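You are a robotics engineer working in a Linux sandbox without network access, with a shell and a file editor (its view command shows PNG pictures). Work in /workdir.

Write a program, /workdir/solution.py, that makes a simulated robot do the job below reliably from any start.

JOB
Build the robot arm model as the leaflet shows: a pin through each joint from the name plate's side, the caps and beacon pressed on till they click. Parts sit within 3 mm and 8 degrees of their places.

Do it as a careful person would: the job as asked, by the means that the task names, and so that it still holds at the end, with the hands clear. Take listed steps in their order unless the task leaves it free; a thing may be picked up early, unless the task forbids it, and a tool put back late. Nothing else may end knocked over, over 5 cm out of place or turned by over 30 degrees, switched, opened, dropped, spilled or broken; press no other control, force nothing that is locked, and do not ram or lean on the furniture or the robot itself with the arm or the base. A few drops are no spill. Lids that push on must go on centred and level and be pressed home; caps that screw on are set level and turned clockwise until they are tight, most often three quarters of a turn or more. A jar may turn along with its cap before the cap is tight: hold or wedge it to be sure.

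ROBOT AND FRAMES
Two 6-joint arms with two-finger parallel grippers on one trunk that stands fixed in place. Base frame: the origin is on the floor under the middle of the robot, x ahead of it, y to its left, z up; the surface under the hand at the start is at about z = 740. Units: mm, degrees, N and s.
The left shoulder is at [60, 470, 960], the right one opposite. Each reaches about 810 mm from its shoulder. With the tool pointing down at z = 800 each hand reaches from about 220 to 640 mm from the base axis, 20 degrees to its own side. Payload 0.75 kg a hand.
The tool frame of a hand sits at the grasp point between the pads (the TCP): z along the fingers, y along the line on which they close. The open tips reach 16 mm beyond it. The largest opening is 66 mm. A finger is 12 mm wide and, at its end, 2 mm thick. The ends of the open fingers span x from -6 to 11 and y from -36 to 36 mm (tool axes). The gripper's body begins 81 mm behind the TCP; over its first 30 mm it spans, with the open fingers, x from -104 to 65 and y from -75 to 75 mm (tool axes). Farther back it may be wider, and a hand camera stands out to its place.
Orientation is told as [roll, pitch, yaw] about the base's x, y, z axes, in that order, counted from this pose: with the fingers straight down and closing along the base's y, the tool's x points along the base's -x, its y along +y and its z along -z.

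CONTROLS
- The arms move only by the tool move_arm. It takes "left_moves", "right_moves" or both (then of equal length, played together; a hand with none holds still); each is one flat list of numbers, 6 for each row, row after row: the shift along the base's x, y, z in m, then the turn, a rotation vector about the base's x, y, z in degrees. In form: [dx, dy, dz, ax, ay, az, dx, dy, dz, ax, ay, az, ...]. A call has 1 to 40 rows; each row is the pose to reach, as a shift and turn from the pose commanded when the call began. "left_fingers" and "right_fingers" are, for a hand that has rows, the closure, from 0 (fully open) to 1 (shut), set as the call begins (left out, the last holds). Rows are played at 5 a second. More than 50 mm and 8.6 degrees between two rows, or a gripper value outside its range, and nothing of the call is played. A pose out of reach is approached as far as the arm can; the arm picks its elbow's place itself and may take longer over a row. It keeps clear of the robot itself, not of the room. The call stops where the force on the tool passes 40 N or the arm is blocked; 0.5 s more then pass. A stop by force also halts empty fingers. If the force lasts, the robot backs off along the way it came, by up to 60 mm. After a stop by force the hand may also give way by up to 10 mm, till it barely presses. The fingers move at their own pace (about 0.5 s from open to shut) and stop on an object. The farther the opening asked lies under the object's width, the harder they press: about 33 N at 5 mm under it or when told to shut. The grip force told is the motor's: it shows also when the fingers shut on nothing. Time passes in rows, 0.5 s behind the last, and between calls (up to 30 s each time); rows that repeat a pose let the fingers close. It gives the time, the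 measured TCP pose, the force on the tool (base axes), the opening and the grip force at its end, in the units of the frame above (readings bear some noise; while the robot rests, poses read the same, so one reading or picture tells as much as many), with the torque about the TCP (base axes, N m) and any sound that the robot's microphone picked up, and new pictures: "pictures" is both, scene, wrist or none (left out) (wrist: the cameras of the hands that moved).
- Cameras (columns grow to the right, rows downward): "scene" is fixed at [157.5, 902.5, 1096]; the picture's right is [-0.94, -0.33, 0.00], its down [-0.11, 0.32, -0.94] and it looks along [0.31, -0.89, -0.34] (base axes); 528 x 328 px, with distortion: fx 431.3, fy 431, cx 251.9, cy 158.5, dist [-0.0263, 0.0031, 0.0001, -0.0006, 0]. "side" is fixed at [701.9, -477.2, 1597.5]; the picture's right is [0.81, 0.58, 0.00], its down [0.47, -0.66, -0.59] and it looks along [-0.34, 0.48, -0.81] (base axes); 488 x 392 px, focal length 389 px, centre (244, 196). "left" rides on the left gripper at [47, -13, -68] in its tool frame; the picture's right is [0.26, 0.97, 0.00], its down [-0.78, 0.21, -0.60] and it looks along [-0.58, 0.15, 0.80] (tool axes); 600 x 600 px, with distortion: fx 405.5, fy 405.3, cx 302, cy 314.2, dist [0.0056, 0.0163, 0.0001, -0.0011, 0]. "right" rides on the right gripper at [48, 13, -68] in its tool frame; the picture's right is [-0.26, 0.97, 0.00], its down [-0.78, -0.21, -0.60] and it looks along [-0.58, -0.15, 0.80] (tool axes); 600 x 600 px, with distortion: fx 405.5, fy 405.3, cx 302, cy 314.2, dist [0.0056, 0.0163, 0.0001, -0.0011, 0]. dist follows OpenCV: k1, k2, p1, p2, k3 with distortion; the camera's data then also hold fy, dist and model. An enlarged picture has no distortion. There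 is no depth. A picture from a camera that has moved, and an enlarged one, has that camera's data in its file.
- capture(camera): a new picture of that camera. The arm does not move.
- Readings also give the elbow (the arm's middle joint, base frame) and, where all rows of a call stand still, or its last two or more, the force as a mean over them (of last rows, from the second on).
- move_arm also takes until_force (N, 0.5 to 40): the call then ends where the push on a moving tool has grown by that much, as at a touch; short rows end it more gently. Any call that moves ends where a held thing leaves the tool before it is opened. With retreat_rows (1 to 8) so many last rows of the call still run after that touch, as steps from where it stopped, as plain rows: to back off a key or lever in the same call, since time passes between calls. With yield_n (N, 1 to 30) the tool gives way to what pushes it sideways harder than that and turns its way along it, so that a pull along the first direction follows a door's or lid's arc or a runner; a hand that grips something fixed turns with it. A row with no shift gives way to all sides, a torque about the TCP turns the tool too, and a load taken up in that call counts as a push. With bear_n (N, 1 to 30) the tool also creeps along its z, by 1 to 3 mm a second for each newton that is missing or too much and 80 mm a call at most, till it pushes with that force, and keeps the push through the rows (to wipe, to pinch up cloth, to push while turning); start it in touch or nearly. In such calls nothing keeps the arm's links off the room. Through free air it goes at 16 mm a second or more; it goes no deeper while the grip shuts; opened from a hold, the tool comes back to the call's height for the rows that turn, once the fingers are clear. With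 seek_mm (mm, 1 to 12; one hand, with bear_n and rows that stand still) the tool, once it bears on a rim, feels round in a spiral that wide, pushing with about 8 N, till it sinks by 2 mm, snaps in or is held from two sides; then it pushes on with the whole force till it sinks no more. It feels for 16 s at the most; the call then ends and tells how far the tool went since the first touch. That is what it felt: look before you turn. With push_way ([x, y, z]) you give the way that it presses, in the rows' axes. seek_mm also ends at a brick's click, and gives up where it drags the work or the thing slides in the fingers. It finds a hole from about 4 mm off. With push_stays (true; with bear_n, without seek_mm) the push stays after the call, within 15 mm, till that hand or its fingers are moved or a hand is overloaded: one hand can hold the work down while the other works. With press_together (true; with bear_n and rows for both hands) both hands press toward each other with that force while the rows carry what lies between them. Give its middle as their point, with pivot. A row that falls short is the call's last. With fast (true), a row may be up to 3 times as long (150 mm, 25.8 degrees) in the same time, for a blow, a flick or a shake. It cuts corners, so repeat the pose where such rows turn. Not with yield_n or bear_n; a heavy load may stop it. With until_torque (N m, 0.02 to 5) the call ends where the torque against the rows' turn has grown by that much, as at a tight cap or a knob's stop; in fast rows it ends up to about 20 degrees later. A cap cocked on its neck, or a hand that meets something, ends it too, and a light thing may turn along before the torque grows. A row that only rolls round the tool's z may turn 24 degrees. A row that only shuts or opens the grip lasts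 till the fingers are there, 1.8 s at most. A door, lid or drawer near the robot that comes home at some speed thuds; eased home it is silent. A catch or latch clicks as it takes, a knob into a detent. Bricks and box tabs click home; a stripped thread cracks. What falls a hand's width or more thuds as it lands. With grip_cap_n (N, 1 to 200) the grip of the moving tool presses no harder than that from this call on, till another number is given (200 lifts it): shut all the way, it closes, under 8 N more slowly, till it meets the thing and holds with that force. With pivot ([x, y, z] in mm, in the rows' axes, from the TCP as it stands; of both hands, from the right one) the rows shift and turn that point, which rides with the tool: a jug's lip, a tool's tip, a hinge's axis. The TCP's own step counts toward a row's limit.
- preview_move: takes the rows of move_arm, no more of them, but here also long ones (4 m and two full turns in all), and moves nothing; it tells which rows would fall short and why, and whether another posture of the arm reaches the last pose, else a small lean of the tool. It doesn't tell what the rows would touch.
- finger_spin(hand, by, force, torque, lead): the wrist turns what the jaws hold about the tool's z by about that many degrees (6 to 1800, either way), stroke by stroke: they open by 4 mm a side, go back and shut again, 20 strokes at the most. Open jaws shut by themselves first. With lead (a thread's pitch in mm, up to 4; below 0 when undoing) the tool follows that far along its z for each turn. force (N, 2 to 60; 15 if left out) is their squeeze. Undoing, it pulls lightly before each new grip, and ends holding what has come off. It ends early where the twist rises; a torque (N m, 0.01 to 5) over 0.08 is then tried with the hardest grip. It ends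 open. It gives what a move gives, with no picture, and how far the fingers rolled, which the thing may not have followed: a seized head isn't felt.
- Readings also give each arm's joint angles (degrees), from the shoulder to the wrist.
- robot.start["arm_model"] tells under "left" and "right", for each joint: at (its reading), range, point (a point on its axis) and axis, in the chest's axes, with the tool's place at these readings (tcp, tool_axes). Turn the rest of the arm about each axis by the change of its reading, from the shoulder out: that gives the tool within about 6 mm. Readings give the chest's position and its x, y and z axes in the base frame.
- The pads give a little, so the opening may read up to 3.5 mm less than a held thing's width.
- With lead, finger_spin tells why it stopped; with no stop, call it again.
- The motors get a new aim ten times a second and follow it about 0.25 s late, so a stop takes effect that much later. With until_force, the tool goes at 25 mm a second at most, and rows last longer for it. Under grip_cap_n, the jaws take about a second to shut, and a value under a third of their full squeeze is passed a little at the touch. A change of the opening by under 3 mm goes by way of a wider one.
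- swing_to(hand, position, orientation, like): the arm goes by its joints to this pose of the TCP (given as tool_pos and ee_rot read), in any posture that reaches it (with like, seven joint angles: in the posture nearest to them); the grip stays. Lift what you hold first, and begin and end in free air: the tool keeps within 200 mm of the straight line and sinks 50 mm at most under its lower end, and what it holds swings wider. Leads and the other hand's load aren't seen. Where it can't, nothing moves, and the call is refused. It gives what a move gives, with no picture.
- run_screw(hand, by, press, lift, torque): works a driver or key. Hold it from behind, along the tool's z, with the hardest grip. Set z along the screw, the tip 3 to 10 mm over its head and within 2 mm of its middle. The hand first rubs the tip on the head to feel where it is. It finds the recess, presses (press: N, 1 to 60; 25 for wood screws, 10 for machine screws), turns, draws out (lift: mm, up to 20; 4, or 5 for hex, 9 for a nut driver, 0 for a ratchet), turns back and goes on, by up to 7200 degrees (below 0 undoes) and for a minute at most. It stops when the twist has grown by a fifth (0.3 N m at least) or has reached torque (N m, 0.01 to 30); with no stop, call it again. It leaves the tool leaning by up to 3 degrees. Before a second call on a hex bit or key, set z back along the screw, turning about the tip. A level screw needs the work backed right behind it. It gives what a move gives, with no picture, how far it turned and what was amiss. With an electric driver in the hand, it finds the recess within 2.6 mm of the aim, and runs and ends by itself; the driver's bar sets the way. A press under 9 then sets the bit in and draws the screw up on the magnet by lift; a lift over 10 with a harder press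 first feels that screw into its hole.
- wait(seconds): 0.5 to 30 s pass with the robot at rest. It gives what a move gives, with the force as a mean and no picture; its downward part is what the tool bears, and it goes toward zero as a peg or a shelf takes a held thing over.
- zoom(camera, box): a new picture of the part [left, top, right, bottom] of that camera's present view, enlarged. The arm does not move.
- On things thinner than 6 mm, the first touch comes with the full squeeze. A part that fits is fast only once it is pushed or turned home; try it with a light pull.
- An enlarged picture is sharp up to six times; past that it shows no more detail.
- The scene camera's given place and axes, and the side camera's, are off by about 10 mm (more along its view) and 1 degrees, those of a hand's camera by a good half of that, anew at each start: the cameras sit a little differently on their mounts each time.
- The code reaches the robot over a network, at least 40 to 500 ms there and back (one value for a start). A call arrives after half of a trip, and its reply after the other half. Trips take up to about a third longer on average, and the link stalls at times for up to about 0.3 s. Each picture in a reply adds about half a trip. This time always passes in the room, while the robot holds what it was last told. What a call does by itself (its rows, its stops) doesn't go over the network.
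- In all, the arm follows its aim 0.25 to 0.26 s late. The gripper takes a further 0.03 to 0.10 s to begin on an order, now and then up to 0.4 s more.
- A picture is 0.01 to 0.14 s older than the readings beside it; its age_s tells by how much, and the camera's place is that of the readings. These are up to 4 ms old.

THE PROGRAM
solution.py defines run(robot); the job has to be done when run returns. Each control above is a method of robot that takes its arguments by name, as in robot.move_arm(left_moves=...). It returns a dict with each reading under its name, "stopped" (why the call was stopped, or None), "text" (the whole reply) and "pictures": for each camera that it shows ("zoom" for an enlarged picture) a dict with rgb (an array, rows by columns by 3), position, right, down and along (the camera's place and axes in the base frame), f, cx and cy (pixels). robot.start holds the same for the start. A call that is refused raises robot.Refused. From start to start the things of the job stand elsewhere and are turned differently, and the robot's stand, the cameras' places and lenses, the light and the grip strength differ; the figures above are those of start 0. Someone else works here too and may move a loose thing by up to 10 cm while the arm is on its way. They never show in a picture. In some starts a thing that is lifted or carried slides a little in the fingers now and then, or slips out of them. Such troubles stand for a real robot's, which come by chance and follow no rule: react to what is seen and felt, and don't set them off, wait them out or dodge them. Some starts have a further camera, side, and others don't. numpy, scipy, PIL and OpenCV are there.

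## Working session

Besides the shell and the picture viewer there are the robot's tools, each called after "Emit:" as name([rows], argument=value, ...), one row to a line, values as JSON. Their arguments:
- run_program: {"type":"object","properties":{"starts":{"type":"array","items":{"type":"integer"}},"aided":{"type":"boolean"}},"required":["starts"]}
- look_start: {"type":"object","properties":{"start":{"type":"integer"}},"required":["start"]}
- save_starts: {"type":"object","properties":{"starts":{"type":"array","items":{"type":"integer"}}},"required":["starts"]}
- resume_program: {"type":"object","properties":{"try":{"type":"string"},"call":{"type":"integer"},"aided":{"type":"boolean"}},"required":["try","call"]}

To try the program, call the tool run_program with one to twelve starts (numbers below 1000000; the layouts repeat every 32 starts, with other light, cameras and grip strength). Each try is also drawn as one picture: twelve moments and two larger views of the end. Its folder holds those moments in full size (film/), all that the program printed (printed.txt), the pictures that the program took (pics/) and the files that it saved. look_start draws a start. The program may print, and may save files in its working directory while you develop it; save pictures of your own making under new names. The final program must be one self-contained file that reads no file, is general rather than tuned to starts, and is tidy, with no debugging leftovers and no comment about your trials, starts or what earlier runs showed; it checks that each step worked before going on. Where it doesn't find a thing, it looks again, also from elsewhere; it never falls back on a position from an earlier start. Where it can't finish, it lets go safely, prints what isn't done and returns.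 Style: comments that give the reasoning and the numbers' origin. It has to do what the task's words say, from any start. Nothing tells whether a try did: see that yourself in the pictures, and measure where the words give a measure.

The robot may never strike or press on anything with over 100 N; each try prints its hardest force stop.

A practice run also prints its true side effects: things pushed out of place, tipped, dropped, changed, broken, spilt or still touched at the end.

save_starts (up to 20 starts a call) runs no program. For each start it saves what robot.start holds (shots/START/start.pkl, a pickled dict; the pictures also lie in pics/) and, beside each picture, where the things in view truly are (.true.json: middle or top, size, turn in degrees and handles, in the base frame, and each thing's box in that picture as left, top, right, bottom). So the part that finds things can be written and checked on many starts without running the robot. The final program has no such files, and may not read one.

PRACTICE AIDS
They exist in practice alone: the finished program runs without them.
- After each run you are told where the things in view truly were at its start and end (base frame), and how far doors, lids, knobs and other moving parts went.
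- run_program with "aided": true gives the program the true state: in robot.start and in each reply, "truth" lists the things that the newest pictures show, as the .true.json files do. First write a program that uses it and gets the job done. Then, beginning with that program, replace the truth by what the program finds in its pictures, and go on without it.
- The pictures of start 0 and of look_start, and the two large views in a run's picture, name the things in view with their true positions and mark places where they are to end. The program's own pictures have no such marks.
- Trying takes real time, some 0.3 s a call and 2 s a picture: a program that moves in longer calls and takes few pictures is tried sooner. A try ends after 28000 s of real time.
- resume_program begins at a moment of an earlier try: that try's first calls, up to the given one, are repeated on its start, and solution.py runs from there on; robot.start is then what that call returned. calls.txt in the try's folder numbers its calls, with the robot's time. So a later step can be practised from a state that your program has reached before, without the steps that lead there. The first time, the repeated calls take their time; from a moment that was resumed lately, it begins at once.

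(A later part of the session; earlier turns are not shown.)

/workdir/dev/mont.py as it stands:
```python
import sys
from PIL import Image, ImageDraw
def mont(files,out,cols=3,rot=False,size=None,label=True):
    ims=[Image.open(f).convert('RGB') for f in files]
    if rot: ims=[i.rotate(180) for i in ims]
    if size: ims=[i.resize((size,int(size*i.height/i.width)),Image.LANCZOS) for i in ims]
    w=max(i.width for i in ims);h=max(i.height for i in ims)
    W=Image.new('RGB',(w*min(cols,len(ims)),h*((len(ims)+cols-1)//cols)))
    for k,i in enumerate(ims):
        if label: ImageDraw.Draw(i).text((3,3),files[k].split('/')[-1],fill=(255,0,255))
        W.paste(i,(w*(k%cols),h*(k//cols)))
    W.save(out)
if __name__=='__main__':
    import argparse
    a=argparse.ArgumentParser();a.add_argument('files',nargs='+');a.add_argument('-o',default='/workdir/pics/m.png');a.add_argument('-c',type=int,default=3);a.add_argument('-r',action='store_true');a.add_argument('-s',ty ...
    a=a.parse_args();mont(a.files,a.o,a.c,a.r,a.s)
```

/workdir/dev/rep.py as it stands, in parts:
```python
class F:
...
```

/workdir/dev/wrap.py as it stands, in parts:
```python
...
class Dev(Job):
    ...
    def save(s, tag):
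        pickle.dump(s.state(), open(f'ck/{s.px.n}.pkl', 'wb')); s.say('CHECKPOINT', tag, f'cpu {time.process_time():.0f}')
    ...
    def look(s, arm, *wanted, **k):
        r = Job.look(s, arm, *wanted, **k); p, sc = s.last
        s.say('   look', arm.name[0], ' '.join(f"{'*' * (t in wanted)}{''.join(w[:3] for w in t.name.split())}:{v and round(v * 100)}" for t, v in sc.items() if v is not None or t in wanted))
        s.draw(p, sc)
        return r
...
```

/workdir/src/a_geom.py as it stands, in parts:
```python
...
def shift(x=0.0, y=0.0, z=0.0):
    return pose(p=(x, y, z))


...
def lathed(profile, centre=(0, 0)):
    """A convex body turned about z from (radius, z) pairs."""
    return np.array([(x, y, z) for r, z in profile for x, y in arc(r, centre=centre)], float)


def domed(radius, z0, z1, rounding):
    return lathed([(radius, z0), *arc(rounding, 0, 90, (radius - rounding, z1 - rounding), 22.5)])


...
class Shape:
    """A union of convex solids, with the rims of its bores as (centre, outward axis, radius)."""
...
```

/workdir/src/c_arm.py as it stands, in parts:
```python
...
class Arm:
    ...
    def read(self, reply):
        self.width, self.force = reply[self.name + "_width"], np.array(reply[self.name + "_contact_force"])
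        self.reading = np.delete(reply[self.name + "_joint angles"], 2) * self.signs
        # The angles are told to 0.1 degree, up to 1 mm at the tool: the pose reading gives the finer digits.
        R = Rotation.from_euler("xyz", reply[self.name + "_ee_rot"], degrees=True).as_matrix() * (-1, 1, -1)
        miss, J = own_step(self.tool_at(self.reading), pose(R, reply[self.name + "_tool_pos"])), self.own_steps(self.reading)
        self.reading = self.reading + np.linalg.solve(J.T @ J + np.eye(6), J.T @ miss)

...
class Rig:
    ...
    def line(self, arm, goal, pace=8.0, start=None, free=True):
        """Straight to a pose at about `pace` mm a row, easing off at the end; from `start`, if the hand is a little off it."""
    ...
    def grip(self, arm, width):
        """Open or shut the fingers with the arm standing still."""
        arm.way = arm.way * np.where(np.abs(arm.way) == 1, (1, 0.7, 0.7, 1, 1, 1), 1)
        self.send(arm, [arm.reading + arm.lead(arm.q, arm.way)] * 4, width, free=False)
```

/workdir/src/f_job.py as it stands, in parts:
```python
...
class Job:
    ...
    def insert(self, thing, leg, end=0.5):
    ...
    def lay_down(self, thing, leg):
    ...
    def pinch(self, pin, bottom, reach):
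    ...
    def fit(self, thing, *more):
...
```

```bash
cd /workdir && cat src/f_job.py; cat dev/wrap.py; cat dev/s1.py; cat dev/h.py; cat dev/lg
```

```text
from e_plan import *


# ----------------------------------------------------------------------------
# The job.
# ----------------------------------------------------------------------------

# Views of the left hand (eye, target, roll) that cover its half of the table twice over; mirrored for the right.
SURVEY = [((280, 130, 1170), (380, 20, 740), 50), ((260, 130, 1160), (310, 80, 740), 60), ((250, 70, 1090), (400, -20, 740), 85),
          ((300, 120, 1170), (640, 0, 790), 50), ((420, 190, 1110), (420, 0, 740), -40), ((400, 260, 1160), (450, 260, 740), -60),
          ((440, 300, 1140), (600, 330, 740), 15), ((330, 230, 1170), (430, 220, 740), 40), ((280, 350, 1170), (330, 350, 740), 30)]


class Job:
    def __init__(self, robot):
        self.rig, self.kit = Rig(robot), Kit()
        self.belief, self.planner = Belief(self.kit, self.rig.arms), Planner(self.kit, self.rig.arms)
        self.parked = set()

    def say(self, *words):#DEV
        pass#DEV

    # Getting about

    def park(self, arm):
        if arm not in self.parked:
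            aside = pose(np.diag([-1.0, 1, -1]), (280, 450 * arm.side, 1080))
            self.rig.travel(arm, self.planner.route(arm, aside, arm.width))
            self.parked.add(arm)

    def go(self, arm, goal, width=None):
        """Takes a hand to a pose, with the other one out of its way."""
        self.park(self.rig.other(arm))
        self.parked.discard(arm)
        self.rig.travel(arm, self.planner.route(arm, goal, max(arm.width, width or 0)), width)

    # Looking

    def picture(self, arm, round_about=None):
        """A hand camera's whole view, or the 150 mm round about a point, enlarged."""
        robot, corner, size = self.rig.robot, np.zeros(2), SIZE
        if round_about is not None:
            lens, point = robot.start["pictures"][arm.name], apply(inv(arm.tool @ arm.mount), round_about)
            scale = lens["f"] / max(point[2], 50)
            size = min(round(150 * scale), SIZE)
            corner = np.clip(point[:2] * scale + (lens["cx"], lens["cy"]) - size / 2, 0, SIZE - size).round()
        first = arm.white is None
        picture = Picture(arm, robot.zoom(camera=arm.name, box=[int(v) for v in (*corner, *corner + size)])["pictures"]["zoom"])
        if first:
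            self.belief.observe(picture, arm.jaws, 0.1)
        picture.blank_hands(self.rig.other(arm))
        return picture

    def look(self, arm, *wanted, round_about=None):
        """Learns from all that a new picture shows, the largest things first.  Returns those of the wanted that were seen."""
        picture, belief = self.picture(arm, round_about), self.belief
        scores = {}
        for thing in sorted(self.planner.others(self.kit.leaflet), key=lambda t: -t.shape.radius):
            if thing in wanted:
                scores[thing] = belief.observe(picture, thing, 0.12, belief.LIKELY)
            elif norm(thing.middle - picture.pose[:3, 3]) < 0.8 * picture.f:
                scores[thing] = belief.observe(picture, thing)
        self.last = picture, scores#DEV
        return {thing for thing in wanted if (scores[thing] or 0) > belief.LIKELY}

    def watch(self, arm, point, things, unlike):
        """Brings the free hand to where it sees the other one's work from aside; a single camera judges depth poorly."""
        try:
            route = self.planner.route(arm, self.planner.viewpoint(point, 260, [arm], things, unlike)[1], OPEN)
        except Trouble:
            return
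        self.parked.discard(arm)
        self.rig.travel(arm, route, OPEN)

    def survey(self):
        pictures = []
        for arm in self.rig.arms:
            mirror = np.array([1, arm.side, 1])
            for eye, target, roll in SURVEY:
                self.go(arm, facing(arm, eye * mirror, target * mirror, roll * arm.side), OPEN)
                pictures.append(self.picture(arm))
        return pictures

    def take_stock(self):
        kit, belief = self.kit, self.belief
        for arm in self.rig.arms:
            self.rig.regain_aim(arm)
        pictures = self.survey()
        if not any(belief.find(kit.base, [picture], 15, 5) for picture in pictures):
            raise Trouble("the base is not to be seen")
        for picture in pictures:
            belief.observe(picture, kit.base, 0.4)
        belief.find_leaflet(kit.leaflet, pictures)
        for thing in (kit.finger_tray, kit.pin_tray, *kit.cradles, kit.shoulder, kit.forearm, kit.upper_arm, kit.head,
                      kit.ring, kit.cube, kit.beacon, kit.motor, kit.weight):
            if thing in kit.cradles:
                tray, cradle = kit.cradles[thing]
                belief.put(thing, tray, tray.pose @ cradle, 1, 2)
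            else:
                belief.find(thing, pictures)
            for picture in pictures if thing.known else ():
                belief.observe(picture, thing, 0.4)

    # Handling

    def reach_for(self, thing, leg):
        """Brings the open fingers round a thing, looking at it on the way; returns the pose that they were to take."""
        arm, grasp = leg.arm, leg.grasp

        def tool(back):
            return thing.twin_near(thing.pose, leg.first @ inv(grasp.tool)) @ grasp.tool @ shift(z=-back)

        self.go(arm, tool(STAND_OFF), grasp.opening)
        for back, pace in ((26, 12), (0, 6)):
            self.belief.shake(thing.chain[-1], (1.5, 1.5, 0.3), (0.5, 0.5, 2))
            if not self.look(arm, thing):
                raise Trouble(f"the {thing.name} is not where it was")
            self.rig.line(arm, tool(back), pace)
        for _ in range(2):
            if gap(arm.tool, tool(0))[0] > 1.3:
                self.rig.line(arm, tool(0))
        self.say("grip", thing.name, own_step(arm.tool, tool(0)))#DEV
        return tool(0)

    def take_hold(self, thing, leg):
        arm, meant = leg.arm, self.reach_for(thing, leg)
        self.rig.grip(arm, 0)
        if not -4 < arm.width - leg.grasp.width < 2.5:
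            raise Trouble(f"the fingers shut to {arm.width:.0f} mm on the {thing.name}")
        squared = stepped(arm.tool, own_step(arm.tool, meant) * (1, 0, 1, 0, 1, 0))   # the pads centre and square what they grip
        self.belief.put(thing, arm, squared @ inv(meant) @ thing.pose, (0.7, 0.25, 0.7), (0.7, 1.5, 0.7), arm.tool @ shift(PAD, 0, 10))
        arm.held = thing

    def let_go(self, arm, opening):
        thing, arm.held = arm.held, None
        if thing:
            self.belief.put(thing, None, thing.pose, 2, 3)
        self.rig.grip(arm, opening)
        self.rig.line(arm, arm.tool @ shift(z=-STAND_OFF), 10)

    def look_together(self, arm, point, *wanted):
        seen, helper = self.look(arm, *wanted), self.rig.other(arm)
        if helper not in self.parked:
            seen |= self.look(helper, *wanted, round_about=point)
        return len(seen) == len(wanted)

    def insert(self, thing, leg, end=0.5):
        arm, rig, belief, mate = leg.arm, self.rig, self.belief, thing.mate
        axis, gate, hover = thing.goal[:3, 2], apply(thing.goal, thing.tip + thing.depth * Z), norm(leg.station.away)

        def tool(short):
            return thing.twin_near(thing.goal, leg.last @ thing.local) @ shift(z=short) @ inv(thing.local) if thing.round else \
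                moved(thing.twin_near(thing.goal, leg.last @ thing.local) @ inv(thing.local), thing.goal[:3, 2] * short)

        def check(mm, degrees):
            """How far the part's tip is off its line, and how far short of its seat."""
            belief.shake(thing, (mm, 0.1, mm), (0.2, degrees, 0.2), arm.tool @ shift(PAD, 0, 10))
            if not self.look_together(arm, gate, thing, mate):
                raise Trouble(f"the {thing.name} or its place is not to be seen")
            x, y, z = apply(inv(thing.goal) @ thing.twin_near(thing.pose, thing.goal), thing.tip) - thing.tip
            self.say("at", np.array([x, y, z]), own_step(thing.goal, thing.twin_near(thing.pose, thing.goal))[3:], arm.force)#DEV
            return math.hypot(x, y), z

        self.go(arm, tool(hover))
        self.watch(rig.other(arm), gate, [thing, mate], [(arm.tool @ arm.mount)[:3, 3]])
        check(0.8, 2)
        for attempt in range(3):
            rig.line(arm, tool(thing.depth + 5), 6)
            if check(0.2, 0.5)[0] < 1.5:
                break
        seated = tool(0)
        shorts = [thing.depth + 5, *np.arange(thing.depth - 6, end + 5, -13), end]
        for before, short in zip(shorts, shorts[1:]):
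            rig.line(arm, moved(seated, axis * short), 3, moved(seated, axis * before), free=False)
            self.say("to", short, thing.goal[:3, :3].T @ (arm.tool - seated)[:3, 3])#DEV
            belief.loosen(self.kit.base)
            check(0.5, 1.5)
        self.let_go(arm, leg.grasp.opening)
        thing.parent, thing.local = mate, inv(mate.pose) @ thing.pose
        belief.loosen(self.kit.base)
        belief.shake(thing, (1, 1, 3), 2, thing.goal)
        seen = self.look_together(arm, gate, thing)
        self.say("seat", thing.name, seen, own_step(thing.twin_near(thing.goal, thing.pose), thing.pose))#DEV

    def lay_down(self, thing, leg):
        arm = leg.arm
        tool = thing.twin_near(leg.station.pose, leg.last @ thing.local) @ inv(thing.local)
        self.go(arm, moved(tool, leg.station.away))
        self.look(arm, thing)
        tool = thing.twin_near(leg.station.pose, leg.last @ thing.local) @ inv(thing.local)
        self.rig.line(arm, moved(tool, 0.7 * Z), 6, free=False)
        self.let_go(arm, leg.grasp.opening)
        self.look(arm, thing)

    def pinch(self, pin, bottom, reach):
        leg = self.planner.grip_in_place(pin, pinches(8, bottom, reach))
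        self.reach_for(pin, leg)
        self.watch(self.rig.other(leg.arm), pin.middle, [pin], [])#DEV
        self.look_together(leg.arm, pin.middle)#DEV
        self.rig.grip(leg.arm, 0)
        self.say("pinched", leg.arm.width, self.rig.clicks)#DEV
        self.belief.loosen(self.kit.base)
        self.look_together(leg.arm, pin.middle)#DEV
        self.let_go(leg.arm, leg.grasp.opening)
        self.belief.loosen(self.kit.base)
        self.look_together(leg.arm, pin.middle)

    def fit(self, thing, *more):
        while thing.parent is not thing.mate:
            legs, cost = self.planner.way_to_seat(thing)
            self.say("plan", thing.name, cost, [(l.arm.name, l.grasp.width, round(angle(l.first[:3, 2], -Z)), round(angle(l.last[:3, 2], -Z))) for l in legs])#DEV
            if not legs:
                raise Trouble(f"no hand can bring the {thing.name} to its seat")
            self.take_hold(thing, legs[0])
            self.rig.line(legs[0].arm, moved(legs[0].arm.tool, 55 * Z), 8)
            (self.insert if legs[0].station.mate else self.lay_down)(thing, legs[0], *more)
import pickle, time, os, traceback
np.set_printoptions(precision=1, suppress=True, linewidth=200)
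class Proxy:
    def __init__(s, robot, n=0): s.r, s.n, s.t, s.truth, s.start, s.Refused, s.log = robot, n, 0, None, robot.start, robot.Refused, open('replies.txt', 'w')
    def __getattr__(s, name):
        f = getattr(s.r, name)
        def call(**k):
            s.n += 1
            r = f(**k); s.t = r.get('t') or s.t; s.truth = r.get('truth') or s.truth; s.reply = r
            print(s.n, name, {a: (b if np.isscalar(b) else len(b) // 6) for a, b in k.items()}, ' | '.join(l for l in r['text'].split('\n') if not l.startswith(('chest', 'left_elbow', 'right_elbow', 'truth')))[:1100] if name != 'zoom' else '', file=s.log, flush=True)
            return r
        return call
ARMF = 'mount offsets usual white aim way trim'.split()
class Dev(Job):
    def __init__(s, robot):
        s.px = Proxy(robot); s.out = open('log.txt', 'w'); os.makedirs('ov', exist_ok=True); os.makedirs('ck', exist_ok=True)
        if RESUME:
            S = pickle.load(open(RESUME, 'rb')); s.px.start = {**robot.start, 'pictures': S['shots']}
        Job.__init__(s, s.px)
        if RESUME: s.load(S); s.px.n = S['n']
        send = s.rig.send; s.sends = open('sends.pkl', 'wb')
        def logged(arm, commands, width=None, free=True, **k):
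            b, tr, a0 = arm.reading, arm.trim, arm.aim; r = send(arm, commands, width, free, **k)
            pickle.dump(dict(n=s.px.n, arm=arm.name, aim0=a0, cmds=np.array(commands), before=b, after=arm.reading, way=arm.way, trim=tr, free=free, held=arm.held and arm.held.name, offsets=arm.offsets, by=traceback.extract_stack()[-3].name + '/' + traceback.extract_stack()[-2].name), s.sends); s.sends.flush()
            return r
        s.rig.send = logged
    def say(s, *w): print(f'{s.px.n} {s.px.t:.0f}s', *[round(x, 1) if isinstance(x, (float, np.floating)) else x for x in w], file=s.out, flush=True)
    def state(s):
        A = s.rig.arms
        return dict(n=s.px.n, P=s.belief.P.copy(), things={t.name: (t.parent and t.parent.name, t.local) for t in s.kit.things + [a.jaws for a in A]},
                    arms={a.name: ({f: getattr(a, f) for f in ARMF}, a.held and a.held.name, s.belief.posture[a], a in s.parked, a.reading, a.width) for a in A},
                    shots={k: {**v, 'rgb': None} for k, v in s.px.start['pictures'].items()}, extra={k: [t.name for t in getattr(s, k)] for k in ('done',) if hasattr(s, k)})
    def load(s, S):
        N = {t.name: t for t in s.kit.things + list(s.rig.arms) + [a.jaws for a in s.rig.arms]}; s.belief.P = S['P']
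        for n, (p, l) in S['things'].items(): N[n].parent, N[n].local = N.get(p), l
        for n, (f, h, q, pk, rd, w) in S['arms'].items():
            a = N[n]; a.__dict__.update(f); a.held = N.get(h); s.belief.posture[a] = q
            if pk: s.parked.add(a)
        for k, v in S['extra'].items(): setattr(s, k, [N[n] for n in v])
    def save(s, tag):
        pickle.dump(s.state(), open(f'ck/{s.px.n}.pkl', 'wb')); s.say('CHECKPOINT', tag, f'cpu {time.process_time():.0f}')
    def picture(s, arm, round_about=None):
        S = s.state(); p = Job.picture(s, arm, round_about); shot = s.px.reply['pictures']['zoom']
        S['P'] = S['P'].astype(np.float32); S.update(arm=arm.name, shot={**shot, 'rgb': None}, truth=s.px.truth)
        pickle.dump(S, open(f'ov/{s.px.n}.pkl', 'wb'))
        return p
    def look(s, arm, *wanted, **k):
        r = Job.look(s, arm, *wanted, **k); p, sc = s.last
        s.say('   look', arm.name[0], ' '.join(f"{'*' * (t in wanted)}{''.join(w[:3] for w in t.name.split())}:{v and round(v * 100)}" for t, v in sc.items() if v is not None or t in wanted))
        s.draw(p, sc)
        return r
    def draw(s, p, things):
        im = p.rgb.copy()
        for t in things:
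            if t.known and s.belief.share_shown(p, t) > 0:
                T = p.expects(t)
                u, v = np.round(p.edges(t, T, s.belief.in_the_way(p, t, T), 400)[1]).astype(int).T
                im[v, u] = im[v + 1, u] = im[v, u + 1] = (255, 0, 255)
        cv2.imwrite(f'ov/{s.px.n}.jpg', im[..., ::-1], [1, 92])
def run(robot):
    job = Dev(robot)
    try: script(job)
    except Exception:
        job.say(traceback.format_exc()[-1500:]); print(traceback.format_exc()[-200:])
    job.save('end')
RESUME = '/workdir/runs/025_start1/ck/256.pkl'
def script(job):
    k = job.kit; job.belief.loosen(k.base)
    job.pinch(k.pins[0], -40, 12); job.save('capped')
    for t in (k.forearm, k.pins[1], k.caps[1], k.weight, k.head, k.pins[2], k.caps[2], *k.fingers, k.beacon):
        job.save(t.name); job.fit(t, -1.5 if t in k.pins else 2.5 if t in k.caps else 0.5)
        if t in k.caps: job.save('hung'); job.pinch(t.mate, -40, 12)
import sys,pickle,glob,time,json
sys.path.insert(0,'/workdir/src')
import importlib
globals().update(vars(importlib.import_module(sorted(glob.glob('/workdir/src/*.py'))[-1].split('/')[-1][:-3])))
np.set_printoptions(precision=2,suppress=True,linewidth=200)
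def sheet(ims,out='/workdir/pics/l1.png',cols=3,size=None):
    if size: ims=[cv2.resize(i,(size,size),interpolation=cv2.INTER_AREA) for i in ims]
    ims=ims+[ims[0]*0]*(-len(ims)%cols);cv2.imwrite(out,np.vstack([np.hstack(ims[i:i+cols]) for i in range(0,len(ims),cols)])[...,::-1])
def overlay(B,p,things):
    im=p.rgb.copy()
    for t in things:
        if t.known and B.share_shown(p,t)>0:
            T=p.expects(t)
            for u,v in np.round(p.edges(t,T,B.in_the_way(p,t,T),400)[1]).astype(int): im[v,u]=(255,0,255)
    return im
def survey_data(run):
    L=pickle.load(open(run+'/log.pkl','rb'));arms={n:Arm(n) for n in('left','right')};P=[];truth={}
    for e in L:
        a=arms[e['arm']];a.reading=e['reading'];a.width=e['width'];P.append(Picture(a,{**e['shot'],'rgb':cv2.imdecode(e['shot']['rgb'],1)}))
        for t in e['truth'] or []: truth[t['name'],tuple(t['centre'])]=t
    return list(arms.values()),P,list(truth.values())
RUNS=sorted(glob.glob('/workdir/runs/01[89]_*'))
class Off:
    """offline state at a picture of a dev run"""
    def __init__(s,run):
        s.run=glob.glob(f'/workdir/runs/{run}*')[0];s.kit=Kit();s.arms=[Arm('left'),Arm('right')]
        for a in s.arms: a.reading=np.array([0,0,90,0,60,0.])
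        s.B=Belief(s.kit,s.arms);s.pl=Planner(s.kit,s.arms)
        s.ns=sorted(int(f.split('/')[-1][:-4]) for f in glob.glob(s.run+'/ov/*.pkl'))
        s.files=dict(zip(s.ns[::-1],sorted(glob.glob(s.run+'/pics/*_zoom.png'),key=lambda f:-int(f.split('/')[-1].split('_')[0]))))
        s.N={t.name:t for t in s.kit.things+s.arms+[a.jaws for a in s.arms]}
    def load(s,n,kind='ov'):
        S=s.S=pickle.load(open(f'{s.run}/{kind}/{n}.pkl','rb'));N=s.N;s.B.P=S['P'].astype(float)
        for k,(p,l) in S['things'].items(): N[k].parent,N[k].local=N.get(p),l
        for k,(f,h,q,pk,rd,w) in S['arms'].items(): a=N[k];a.__dict__.update(f);a.held=N.get(h);s.B.posture[a]=q;a.reading=rd;a.width=w
        if kind=='ov':
            p=Picture(N[S['arm']],{**S['shot'],'rgb':cv2.imread(s.files[n])[...,::-1].copy()});p.arm.reading=p.reading;s.blank(p);return p
    def blank(s,p): p.blank_hands(s.arms[p.arm is s.arms[0]])
def sends(run):
    L=[]
    for r in sorted(glob.glob(f'/workdir/runs/{run}*/sends.pkl')):
        f=open(r,'rb')
        while True:
            try: L.append({**pickle.load(f),'run':r.split('/')[-2]})
            except EOFError: break
    return L
I=lambda v:(np.asarray(v)*100).round().astype(int)
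#!/bin/bash
# lg run [from] [to] : compact log
cat /workdir/runs/$1*/log.txt | awk -v a=${2:-0} -v b=${3:-99999} '($1+0>=a && $1+0<=b) || $1+0==0' | cut -c1-220 | grep -v "^    \|^$" | sed -E 's/ (fintra|pintra|innfin|outfin|nampla|cub|bea|mot|rin|cou):[0-9]+//g' | tr -s ' '
```

```bash
cd /workdir && ls runs/026_start1 runs/026_start1/ov runs/026_start1/ck; cat runs/026_start1/calls.txt | tail -25 | cut -c1-250; dev/lg 026; grep -n "^26[6-9]" runs/026_start1/replies.txt | cut -c1-1100
```

```text
runs/026_start1:
calls.txt
ck
film
film.png
log.txt
ov
pics
printed.txt
replies.txt
sends.pkl
solution.py

runs/026_start1/ck:
273.pkl
281.pkl

runs/026_start1/ov:
259.jpg
259.pkl
261.jpg
261.pkl
265.jpg
265.pkl
266.jpg
266.pkl
268.jpg
268.pkl
269.jpg
269.pkl
272.jpg
272.pkl
273.jpg
273.pkl
276.jpg
276.pkl
278.jpg
278.pkl
257 517.2 s move_arm
258 522.8 s move_arm
259 523.4 s zoom
260 526.4 s move_arm
261 526.8 s zoom
262 530.0 s move_arm
263 531.9 s move_arm
264 536.9 s move_arm
265 537.3 s zoom
266 538.1 s zoom
267 540.4 s move_arm
268 540.8 s zoom
269 541.6 s zoom
270 543.9 s move_arm
271 547.5 s move_arm
272 548.0 s zoom
273 548.9 s zoom
274 555.2 s move_arm
275 558.8 s move_arm
276 559.2 s zoom
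277 562.1 s move_arm
278 562.5 s zoom
279 565.7 s move_arm
280 567.5 s move_arm
281 571.0 s move_arm
259 523s look l upparm:92 sho:74 *shopin:66 shocap:76
261 526s look l upparm:84 sho:74 *shopin:75 shocap:75
263 532s grip shoulder pin [-0.7 -0.1 0.3 -0.1 0.1 0.1]
265 537s look l sho:72 shocap:78
266 537s look r bas:46 sho:65 shopin:40 shocap:71
267 540s pinched 45.6 0
268 540s look l sho:66 shocap:62
269 540s look r bas:47 sho:65 shopin:44
272 548s look l upparm:91 sho:74 shocap:79
273 548s look r bas:48 upparm:72 sho:70 grihea:65 shopin:43 shocap:78
273 548s CHECKPOINT capped cpu 3
273 548s CHECKPOINT forearm cpu 3
273 548s plan forearm 3.9 [('left', 26.8, 20, 20), ('left', 26.8, 10, 20)]
276 559s look l *for:74
278 562s look l *for:70
279 566s grip forearm [ 0.3 -0.2 -0.2 -0.1 -0.1 0.1]
281 571s Traceback (most recent call last):
 File "solution.py", line 1647, in run
 File "solution.py", line 1658, in script
 File "solution.py", line 1583, in fit
TypeError: Job.lay_down() takes 3 positional arguments but 4 were given
281 571s CHECKPOINT end cpu 5
10:266 zoom {'camera': 'right', 'box': 0} 
11:267 move_arm {'left_moves': 4, 'left_fingers': 1.0} t: 540.4 | left_tool_pos: [305.4, -51.9, 815.7] | left_ee_rot: [4.6, -30.1, -124.6] | left_contact_force: [-1.8, 4.0, 3.1] | left_mean force: [-1.84, 3.91, 2.82] | left_torque: [0.18, 0.23, -0.04] | left_width: 45.6 | left_grip_force: 33.0 | left_joint angles: [56.1, 45.0, 0.0, 73.2, 34.3, 50.6, -86.9] | right_tool_pos: [310.6, -209.4, 902.6] | right_ee_rot: [54.3, -20.0, 17.3] | right_contact_force: [-0.6, -0.5, 2.6] | right_mean force: [0.6, -0.53, 2.32] | right_torque: [0.1, 0.02, 0.06] | right_width: 65.9 | right_grip_force: 0.1 | right_joint angles: [19.8, 7.0, 0.0, 135.7, 79.6, 54.7, -68.6] | left joints allow a turn about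 the tool's z of: [80.0, -260.0] | heard: snap
12:268 zoom {'camera': 'left', 'box': 0} 
13:269 zoom {'camera': 'right', 'box': 0} 
```

```bash
cd /workdir && grep -o "^[0-9]* \|heard: .*" runs/02*/replies.txt | grep -B1 heard | head -40; python dev/mont.py -c 3 -s 500 -o pics/l1.png runs/026_start1/ov/26{5,6,8,9}.jpg runs/026_start1/ov/27{2,3}.jpg
```

```text
runs/026_start1/replies.txt:267 
runs/026_start1/replies.txt:heard: snap
```

View /workdir/pics/l1.png

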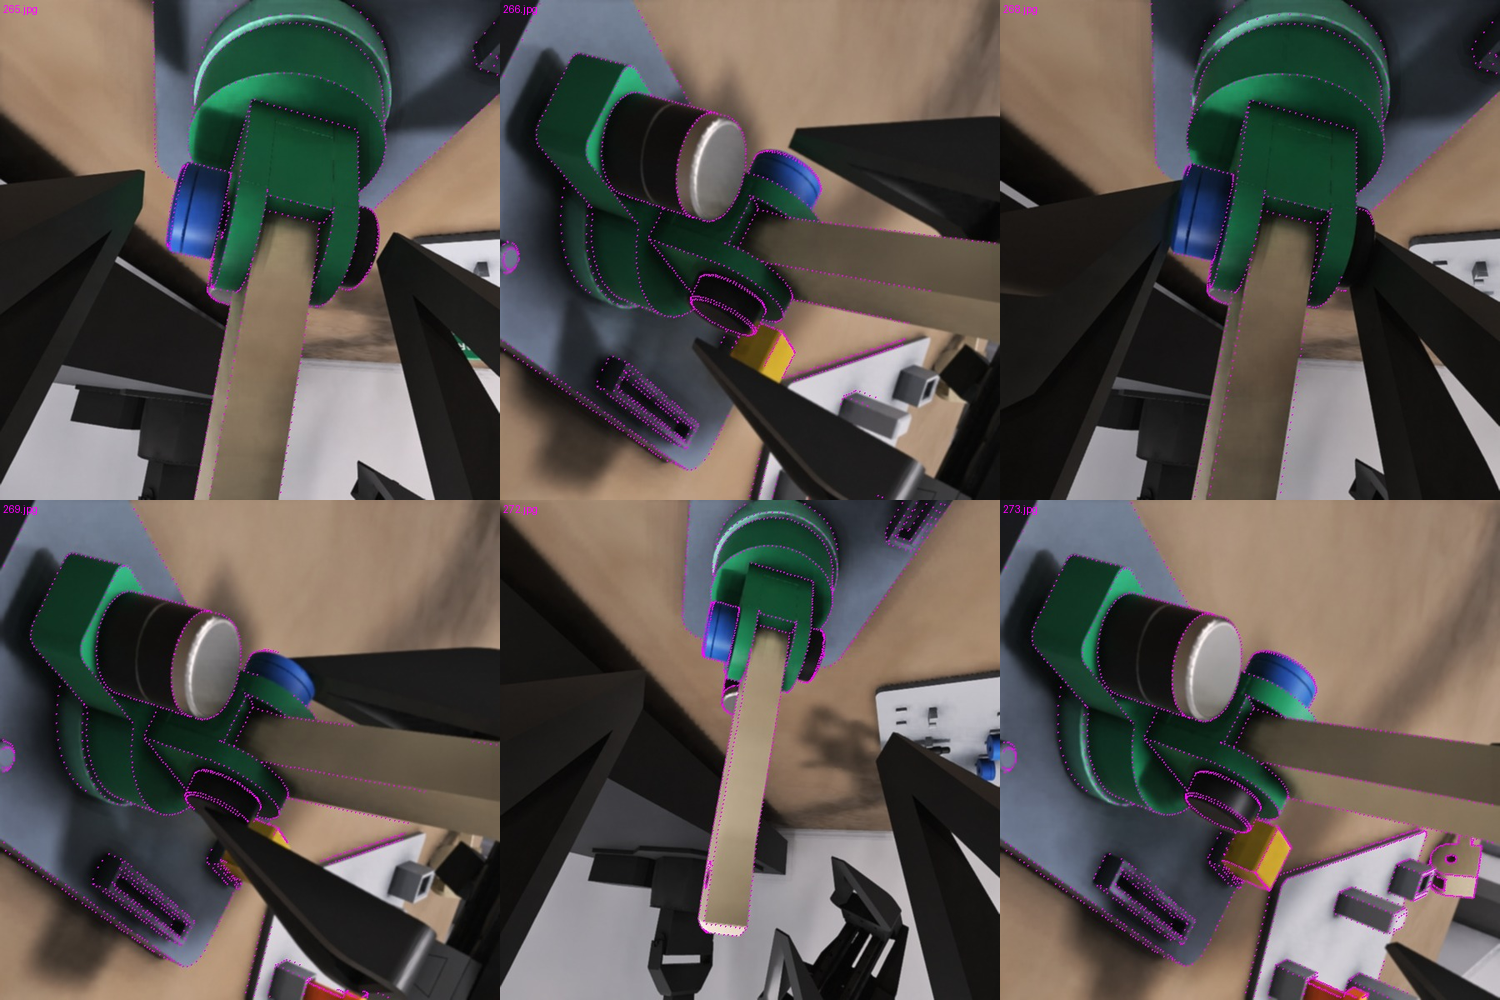

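```bash
cd /workdir && cat dev/rep.py dev/build.py && cat > /tmp/e.py <<'E'
import sys; sys.path.insert(0,'/workdir/dev')
from rep import *
with F('src/c_arm.py') as r:
    r('''self.clicks += reply["text"].lower().count("click")''','''self.clicks += any(word in reply["text"].partition("heard:")[2][:80] for word in ("snap", "click"))''')
with F('src/b_parts.py') as r:
    r('''lathed([(10.4, 8), (11, 7.4), (11, 0.6), (10.4, 0)])''','''lathed([(11, 8), (11, 0)])''')
    r('''Shape([lathed([(11, 0), (11, 10), (10, 11)])], [((0, 0, 0), -Z, 3.6)], 1)''','''Shape([domed(11, 0, 11, 1.4)], [((0, 0, 0), -Z, 3.4)], 1)''')
with F('src/f_job.py') as r:
    r('''            (self.insert if legs[0].station.mate else self.lay_down)(thing, legs[0], *more)''','''            if legs[0].station.mate:
                self.insert(thing, legs[0], *more)
            else:
                self.lay_down(thing, legs[0])''')
E
python /tmp/e.py; cat > dev/s1.py <<'E'
RESUME = '/workdir/runs/026_start1/ck/273.pkl'
def script(job):
    k = job.kit
    for t in (k.forearm, k.pins[1], k.caps[1], k.weight, k.head, k.pins[2], k.caps[2], *k.fingers, k.beacon):
        job.save(t.name); job.fit(t, -1.5 if t in k.pins else 2.5 if t in k.caps else 0.5)
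        if t in k.caps: job.save('hung'); job.pinch(t.mate, -40, 12)
E
python dev/build.py dev/wrap.py dev/s1.py
```

```text
class F:
    def __init__(s,p): s.p='/workdir/'+p;s.t=open(s.p).read()
    def __enter__(s): return s
    def __call__(s,a,b):
        if s.t.count(a)!=1: print('!!!! NO UNIQUE MATCH',s.t.count(a),a[:80])
        else: s.t=s.t.replace(a,b)
    def span(s,a,b,new):
        i=s.t.index(a);j=s.t.index(b,i+1) if b else len(s.t);s.t=s.t[:i]+new+s.t[j:]
    def __exit__(s,*a): open(s.p,'w').write(s.t)
"""usage: build.py [extra.py ...]  -> concatenates src/*.py (+ extras) into solution.py"""
import glob,re,sys,os
os.chdir('/workdir')
out=''
for f in sorted(glob.glob('src/*.py'))+sys.argv[1:]:
    s=open(f).read();s=re.sub(r'^from [a-z]_\w+ import \*\n','',s,flags=re.M);out+=('\n\n' if out else '')+s.strip('\n')+'\n'
open('solution.py','w').write(out);compile(out,'solution.py','exec');print(len(out.split('\n')),'lines')
1662 lines
```

Emit:
resume_program(try="026_start1", call=273, aided=true)

```text
start 1: the program ran to its end; ended at 705 s after 72 calls; force stops 0; side effects: none; picture: runs/027_start1/film.png
truly, at the start (base frame, mm): model base middle [331.0, -27.0, 760.0], turned 57.0 degrees; pale green base ring middle [267.0, 161.0, 745.0], turned 71.0 degrees; green shoulder middle [493.0, -9.0, 769.0], turned 179.0 degrees; model motor middle [539.0, -343.0, 754.0], turned 82.0 degrees; cream upper arm middle [421.0, 286.0, 753.0], turned -109.0 degrees; green forearm middle [614.0, 206.0, 761.0], turned -86.0 degrees; steel counterweight middle [621.0, 57.0, 747.0], turned 124.0 degrees; cream gripper head middle [426.0, 438.0, 753.0], turned 127.0 degrees; orange finger middle [465.0, 144.0, 774.0], turned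 -91.0 degrees; orange finger middle [518.0, 143.0, 774.0], turned -91.0 degrees; black joint pin middle [384.0, -211.0, 757.0], turned -88.0 degrees; black joint pin middle [386.0, -259.0, 757.0], turned -88.0 degrees; black joint pin middle [388.0, -307.0, 757.0], turned -88.0 degrees; yellow cube middle [544.0, -118.0, 751.0], turned 131.0 degrees; green name plate middle [415.0, -360.0, 761.0], turned 2.0 degrees; blue pin cap middle [441.0, -208.0, 757.0], turned -88.0 degrees
truly, at the end (base frame, mm): model base middle [330.0, -26.0, 760.0], turned 57.0 degrees; pale green base ring middle [305.0, -52.0, 759.0], turned 59.0 degrees; green shoulder middle [297.0, -63.0, 793.0], turned 57.0 degrees; model motor middle [283.0, -86.0, 795.0], turned 142.0 degrees; cream upper arm middle [299.0, -60.0, 850.0], turned 57.0 degrees; green forearm middle [307.0, -48.0, 895.0], turned 57.0 degrees; steel counterweight middle [621.0, 57.0, 747.0], turned 124.0 degrees; cream gripper head middle [426.0, 438.0, 753.0], turned 127.0 degrees; orange finger middle [465.0, 144.0, 774.0], turned -91.0 degrees; orange finger middle [518.0, 143.0, 774.0], turned -91.0 degrees; black joint pin middle [306.0, -52.0, 803.0], turned 57.0 degrees; black joint pin middle [300.0, -73.0, 896.0], turned 58.0 degrees; black joint pin middle [388.0, -307.0, 757.0], turned -88.0 degrees; yellow cube middle [363.0, 40.0, 765.0], turned 147.0 degrees; green name plate middle [415.0, -360.0, 761.0], turned 2.0 degrees; blue pin cap middle [289.0, -41.0, 803.0], turned 57.0 degrees
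^^^^^^^^^^^^^^^^^^^^^^^^^^
  File "solution.py", line 1580, in fit
    raise Trouble(f"no hand can bring the {thing.name} to its seat")
<run_path>.Trouble: no hand can bring the elbow cap to its seat
```

```bash
cd /workdir && dev/lg 027 | grep -v " look "
```

```text
273 0s CHECKPOINT forearm cpu 1
273 0s plan forearm 3.9 [('left', 26.8, 20, 20), ('left', 26.8, 10, 20)]
281 569s grip forearm [-1.1 -0.1 -0.4 -0. -0. -0.1]
289 591s plan forearm 0.4 [('left', 26.8, 10, 20)]
295 603s grip forearm [ 0.9 0.8 -0.3 -0.3 0.1 -0.1]
301 616s at [-0. 0.2 59.6] [-0. 0.6 0.4] [-4.4 7.9 -1.5]
304 621s at [-0.4 1.3 36.3] [0.3 0.2 0.2] [ 1.5 -3. 1.9]
305 625s to 29.0 [-0.3 0.6 27.3]
307 625s at [ 0.4 -0.7 27. ] [ 1.1 -0.2 0.1] [ 1.5 -3. 2.8]
308 630s to 16.0 [ 0.5 0. 14.1]
310 630s at [-0.4 -0.5 14.1] [ 1.1 -1.1 -0. ] [-0.7 -0.2 1.2]
311 634s to 0.5 [0.6 0.2 0.1]
313 634s at [ 0.1 0.1 -0.1] [ 0.6 -0.6 0.1] [ 0.6 -0.4 2.6]
317 641s seat forearm True [-0.3 0. 0.2 0.2 1.4 -0.2]
317 641s CHECKPOINT elbow pin cpu 6
317 641s plan elbow pin 3.1 [('right', 22, 19, 20)]
323 662s grip elbow pin [ 0.7 -0. 0.3 -0.1 0.1 -0.1]
329 677s at [ 0.2 0.2 60.3] [0.7 0.3 0. ] [-4.4 -3.8 0.2]
332 682s at [-0.3 -0.3 39.7] [0. 0.3 0. ] [ 5.5 5.7 -1.2]
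333 686s to 29.0 [ 0.2 -0.5 29.7]
335 686s at [ 0. -0.3 29.5] [0.1 0.1 0. ] [ 7.3 5.3 -1.2]
336 691s to 16.0 [ 0.2 -0.2 16.7]
338 691s at [ 0.1 -0. 16.3] [0.2 0.2 0. ] [6. 6. 0.6]
339 696s to -1.5 [ 0.2 0.1 -0.6]
341 696s at [0.4 1. 1.1] [0.8 0.3 0. ] [ 5.2 5.9 -1.5]
345 703s seat elbow pin True [ 0.5 -1.1 7.1 1.2 -0.3 0. ]
345 703s CHECKPOINT elbow cap cpu 11
345 703s plan elbow cap inf []
345 703s Traceback (most recent call last):
 File "solution.py", line 1650, in run
 File "solution.py", line 1660, in script
 File "solution.py", line 1580, in fit
<run_path>.Trouble: no hand can bring the elbow cap to its seat
345 703s CHECKPOINT end cpu 18
```

```bash
cd /workdir && dev/lg 027 329 345; ls runs/027_start1/ov | grep jpg | tail -12 | tr '\n' ' '; python dev/mont.py -c 3 -s 500 -o pics/l1.png runs/027_start1/ov/3{37,40,44,38,41,45}.jpg
```

```text
329 677s look l *for:84 *elbpin:60 wripin:48 wricap:87
329 677s at [ 0.2 0.2 60.3] [0.7 0.3 0. ] [-4.4 -3.8 0.2]
331 682s look r bas:55 *for:78 sho:65 shopin:38 *elbpin:50
332 682s look l *for:80 *elbpin:68 wripin:52
332 682s at [-0.3 -0.3 39.7] [0. 0.3 0. ] [ 5.5 5.7 -1.2]
333 686s to 29.0 [ 0.2 -0.5 29.7]
334 686s look r bas:60 *for:84 sho:67 shopin:37 *elbpin:59
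335 686s look l *for:83 *elbpin:67
335 686s at [ 0. -0.3 29.5] [0.1 0.1 0. ] [ 7.3 5.3 -1.2]
336 691s to 16.0 [ 0.2 -0.2 16.7]
337 691s look r bas:62 *for:89 sho:68 shopin:41 *elbpin:71
338 691s look l *for:83 *elbpin:74
338 691s at [ 0.1 -0. 16.3] [0.2 0.2 0. ] [6. 6. 0.6]
339 696s to -1.5 [ 0.2 0.1 -0.6]
340 696s look r *for:90 sho:65 shopin:44 *elbpin:52
341 696s look l *for:80 *elbpin:60
341 696s at [0.4 1. 1.1] [0.8 0.3 0. ] [ 5.2 5.9 -1.5]
344 703s look r bas:67 for:79 sho:62 shopin:39 *elbpin:65
345 703s look l for:82 *elbpin:60 wripin:61 elbcap:71 wricap:84
345 703s seat elbow pin True [ 0.5 -1.1 7.1 1.2 -0.3 0. ]
345 703s CHECKPOINT elbow cap cpu 11
345 703s plan elbow cap inf []
345 703s Traceback (most recent call last):
 File "solution.py", line 1650, in run
 File "solution.py", line 1660, in script
 File "solution.py", line 1580, in fit
<run_path>.Trouble: no hand can bring the elbow cap to its seat
345 703s CHECKPOINT end cpu 18
328.jpg 329.jpg 331.jpg 332.jpg 334.jpg 335.jpg 337.jpg 338.jpg 340.jpg 341.jpg 344.jpg 345.jpg 
```

View /workdir/pics/l1.png

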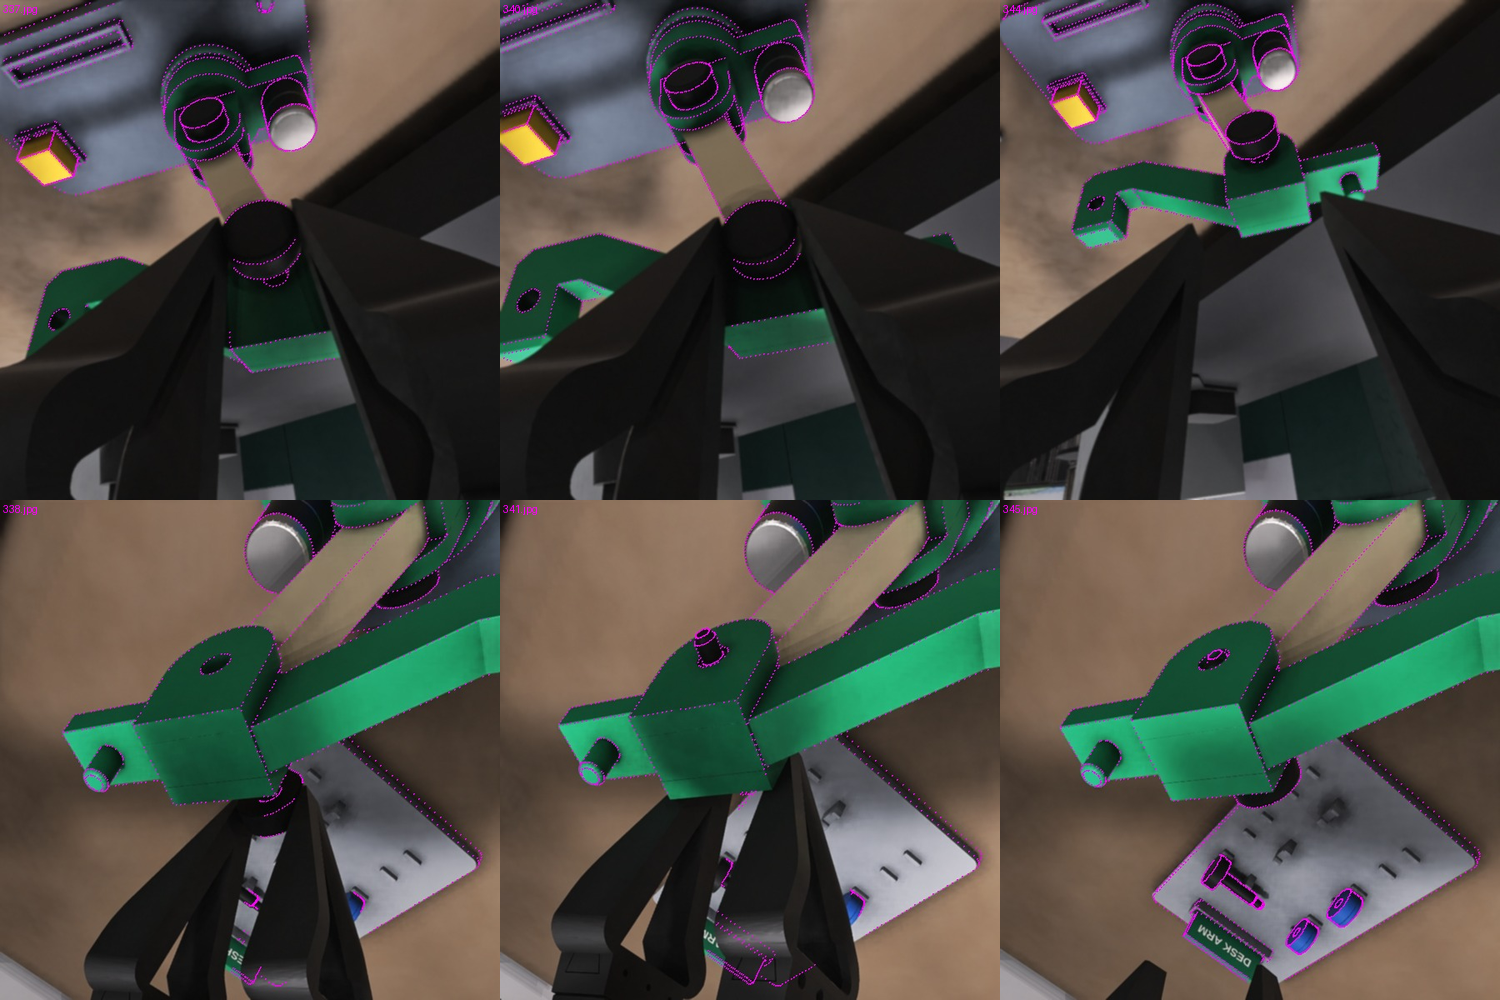

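```bash
cd /workdir && python - <<'E'
import re
s=open('dev/wrap.py').read()
s=s.replace("s.belief.P = S['P']\n","s.belief.P = S['P'].astype(float)\n")
open('dev/wrap.py','w').write(s)
E
cat > dev/s1.py <<'E'
RESUME = '/workdir/runs/027_start1/ov/341.pkl'
def script(job):
    k = job.kit; R, L = job.rig.right, job.rig.left; pin = k.pins[1]; at = pin.middle
    job.look(L, round_about=at)
    job.rig.grip(R, 37); job.look(L, round_about=at)
    for d in (5, 10, 10):
        job.rig.line(R, R.tool @ shift(z=-d), 10); job.look(L, round_about=at)
E
python dev/build.py dev/wrap.py dev/s1.py; grep "^34[23]\|^339" runs/027_start1/replies.txt | sed -E 's/left_[^|]*\| //g' | cut -c1-500
```

```text
1663 lines
339 move_arm {'right_moves': 11} t: 695.6 | right_tool_pos: [310.7, -78.0, 910.6] | right_ee_rot: [0.5, -20.9, 146.5] | right_contact_force: [5.2, 5.9, -1.5] | right_torque: [-0.12, 0.03, 0.08] | right_width: 20.8 | right_grip_force: 33.4 | right_joint angles: [48.7, 27.0, 0.0, 83.0, 21.4, 74.5, -104.5] | right joints allow a turn about the tool's z of: [280.0, -70.0]
342 move_arm {'right_moves': 4, 'right_fingers': 0.43939393939393945} t: 699.3 | right_tool_pos: [309.9, -78.0, 910.6] | right_ee_rot: [0.4, -21.0, 146.5] | right_contact_force: [3.9, 5.9, -0.7] | right_mean force: [4.11, 4.46, -1.0] | right_torque: [-0.13, 0.06, 0.04] | right_width: 37.0 | right_grip_force: 0.2 | right_joint angles: [48.8, 26.9, 0.0, 83.2, 21.5, 74.3, -104.5] | right joints allow a turn about the tool's z of: [280.0, -70.0]
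343 move_arm {'right_moves': 13} t: 702.9 | right_tool_pos: [330.6, -89.2, 977.2] | right_ee_rot: [0.3, -21.3, 146.7] | right_contact_force: [0.4, 0.9, -4.0] | right_torque: [0.13, -0.06, 0.0] | right_width: 37.0 | right_grip_force: 0.1 | right_joint angles: [45.9, 24.7, 0.0, 73.7, 20.8, 86.3, -103.2] | right joints allow a turn about the tool's z of: [270.0, -70.0]
```

Emit:
resume_program(try="027_start1", call=341, aided=true)

```text
start 1: the program ran to its end; ended at 709 s after 9 calls; force stops 0; side effects: none; picture: runs/028_start1/film.png
truly, at the start (base frame, mm): model base middle [331.0, -27.0, 760.0], turned 57.0 degrees; pale green base ring middle [267.0, 161.0, 745.0], turned 71.0 degrees; green shoulder middle [493.0, -9.0, 769.0], turned 179.0 degrees; model motor middle [539.0, -343.0, 754.0], turned 82.0 degrees; cream upper arm middle [421.0, 286.0, 753.0], turned -109.0 degrees; green forearm middle [614.0, 206.0, 761.0], turned -86.0 degrees; steel counterweight middle [621.0, 57.0, 747.0], turned 124.0 degrees; cream gripper head middle [426.0, 438.0, 753.0], turned 127.0 degrees; orange finger middle [465.0, 144.0, 774.0], turned -91.0 degrees; orange finger middle [518.0, 143.0, 774.0], turned -91.0 degrees; black joint pin middle [384.0, -211.0, 757.0], turned -88.0 degrees; black joint pin middle [386.0, -259.0, 757.0], turned -88.0 degrees; black joint pin middle [388.0, -307.0, 757.0], turned -88.0 degrees; yellow cube middle [544.0, -118.0, 751.0], turned 131.0 degrees; green name plate middle [415.0, -360.0, 761.0], turned 2.0 degrees; blue pin cap middle [441.0, -208.0, 757.0], turned -88.0 degrees
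truly, at the end (base frame, mm): model base middle [330.0, -26.0, 760.0], turned 57.0 degrees; pale green base ring middle [305.0, -52.0, 759.0], turned 59.0 degrees; green shoulder middle [297.0, -63.0, 793.0], turned 57.0 degrees; model motor middle [283.0, -86.0, 795.0], turned 142.0 degrees; cream upper arm middle [299.0, -60.0, 850.0], turned 57.0 degrees; green forearm middle [307.0, -48.0, 895.0], turned 57.0 degrees; steel counterweight middle [621.0, 57.0, 747.0], turned 124.0 degrees; cream gripper head middle [426.0, 438.0, 753.0], turned 127.0 degrees; orange finger middle [465.0, 144.0, 774.0], turned -91.0 degrees; orange finger middle [518.0, 143.0, 774.0], turned -91.0 degrees; black joint pin middle [306.0, -53.0, 803.0], turned 57.0 degrees; black joint pin middle [301.0, -73.0, 896.0], turned 58.0 degrees; black joint pin middle [388.0, -307.0, 757.0], turned -88.0 degrees; yellow cube middle [363.0, 40.0, 765.0], turned 147.0 degrees; green name plate middle [415.0, -360.0, 761.0], turned 2.0 degrees; blue pin cap middle [289.0, -41.0, 803.0], turned 57.0 degrees
```

```bash
cd /workdir && python dev/mont.py -c 3 -s 400 -o pics/l1.png runs/028_start1/pics/*zoom.png
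```

```text
(no output)
```

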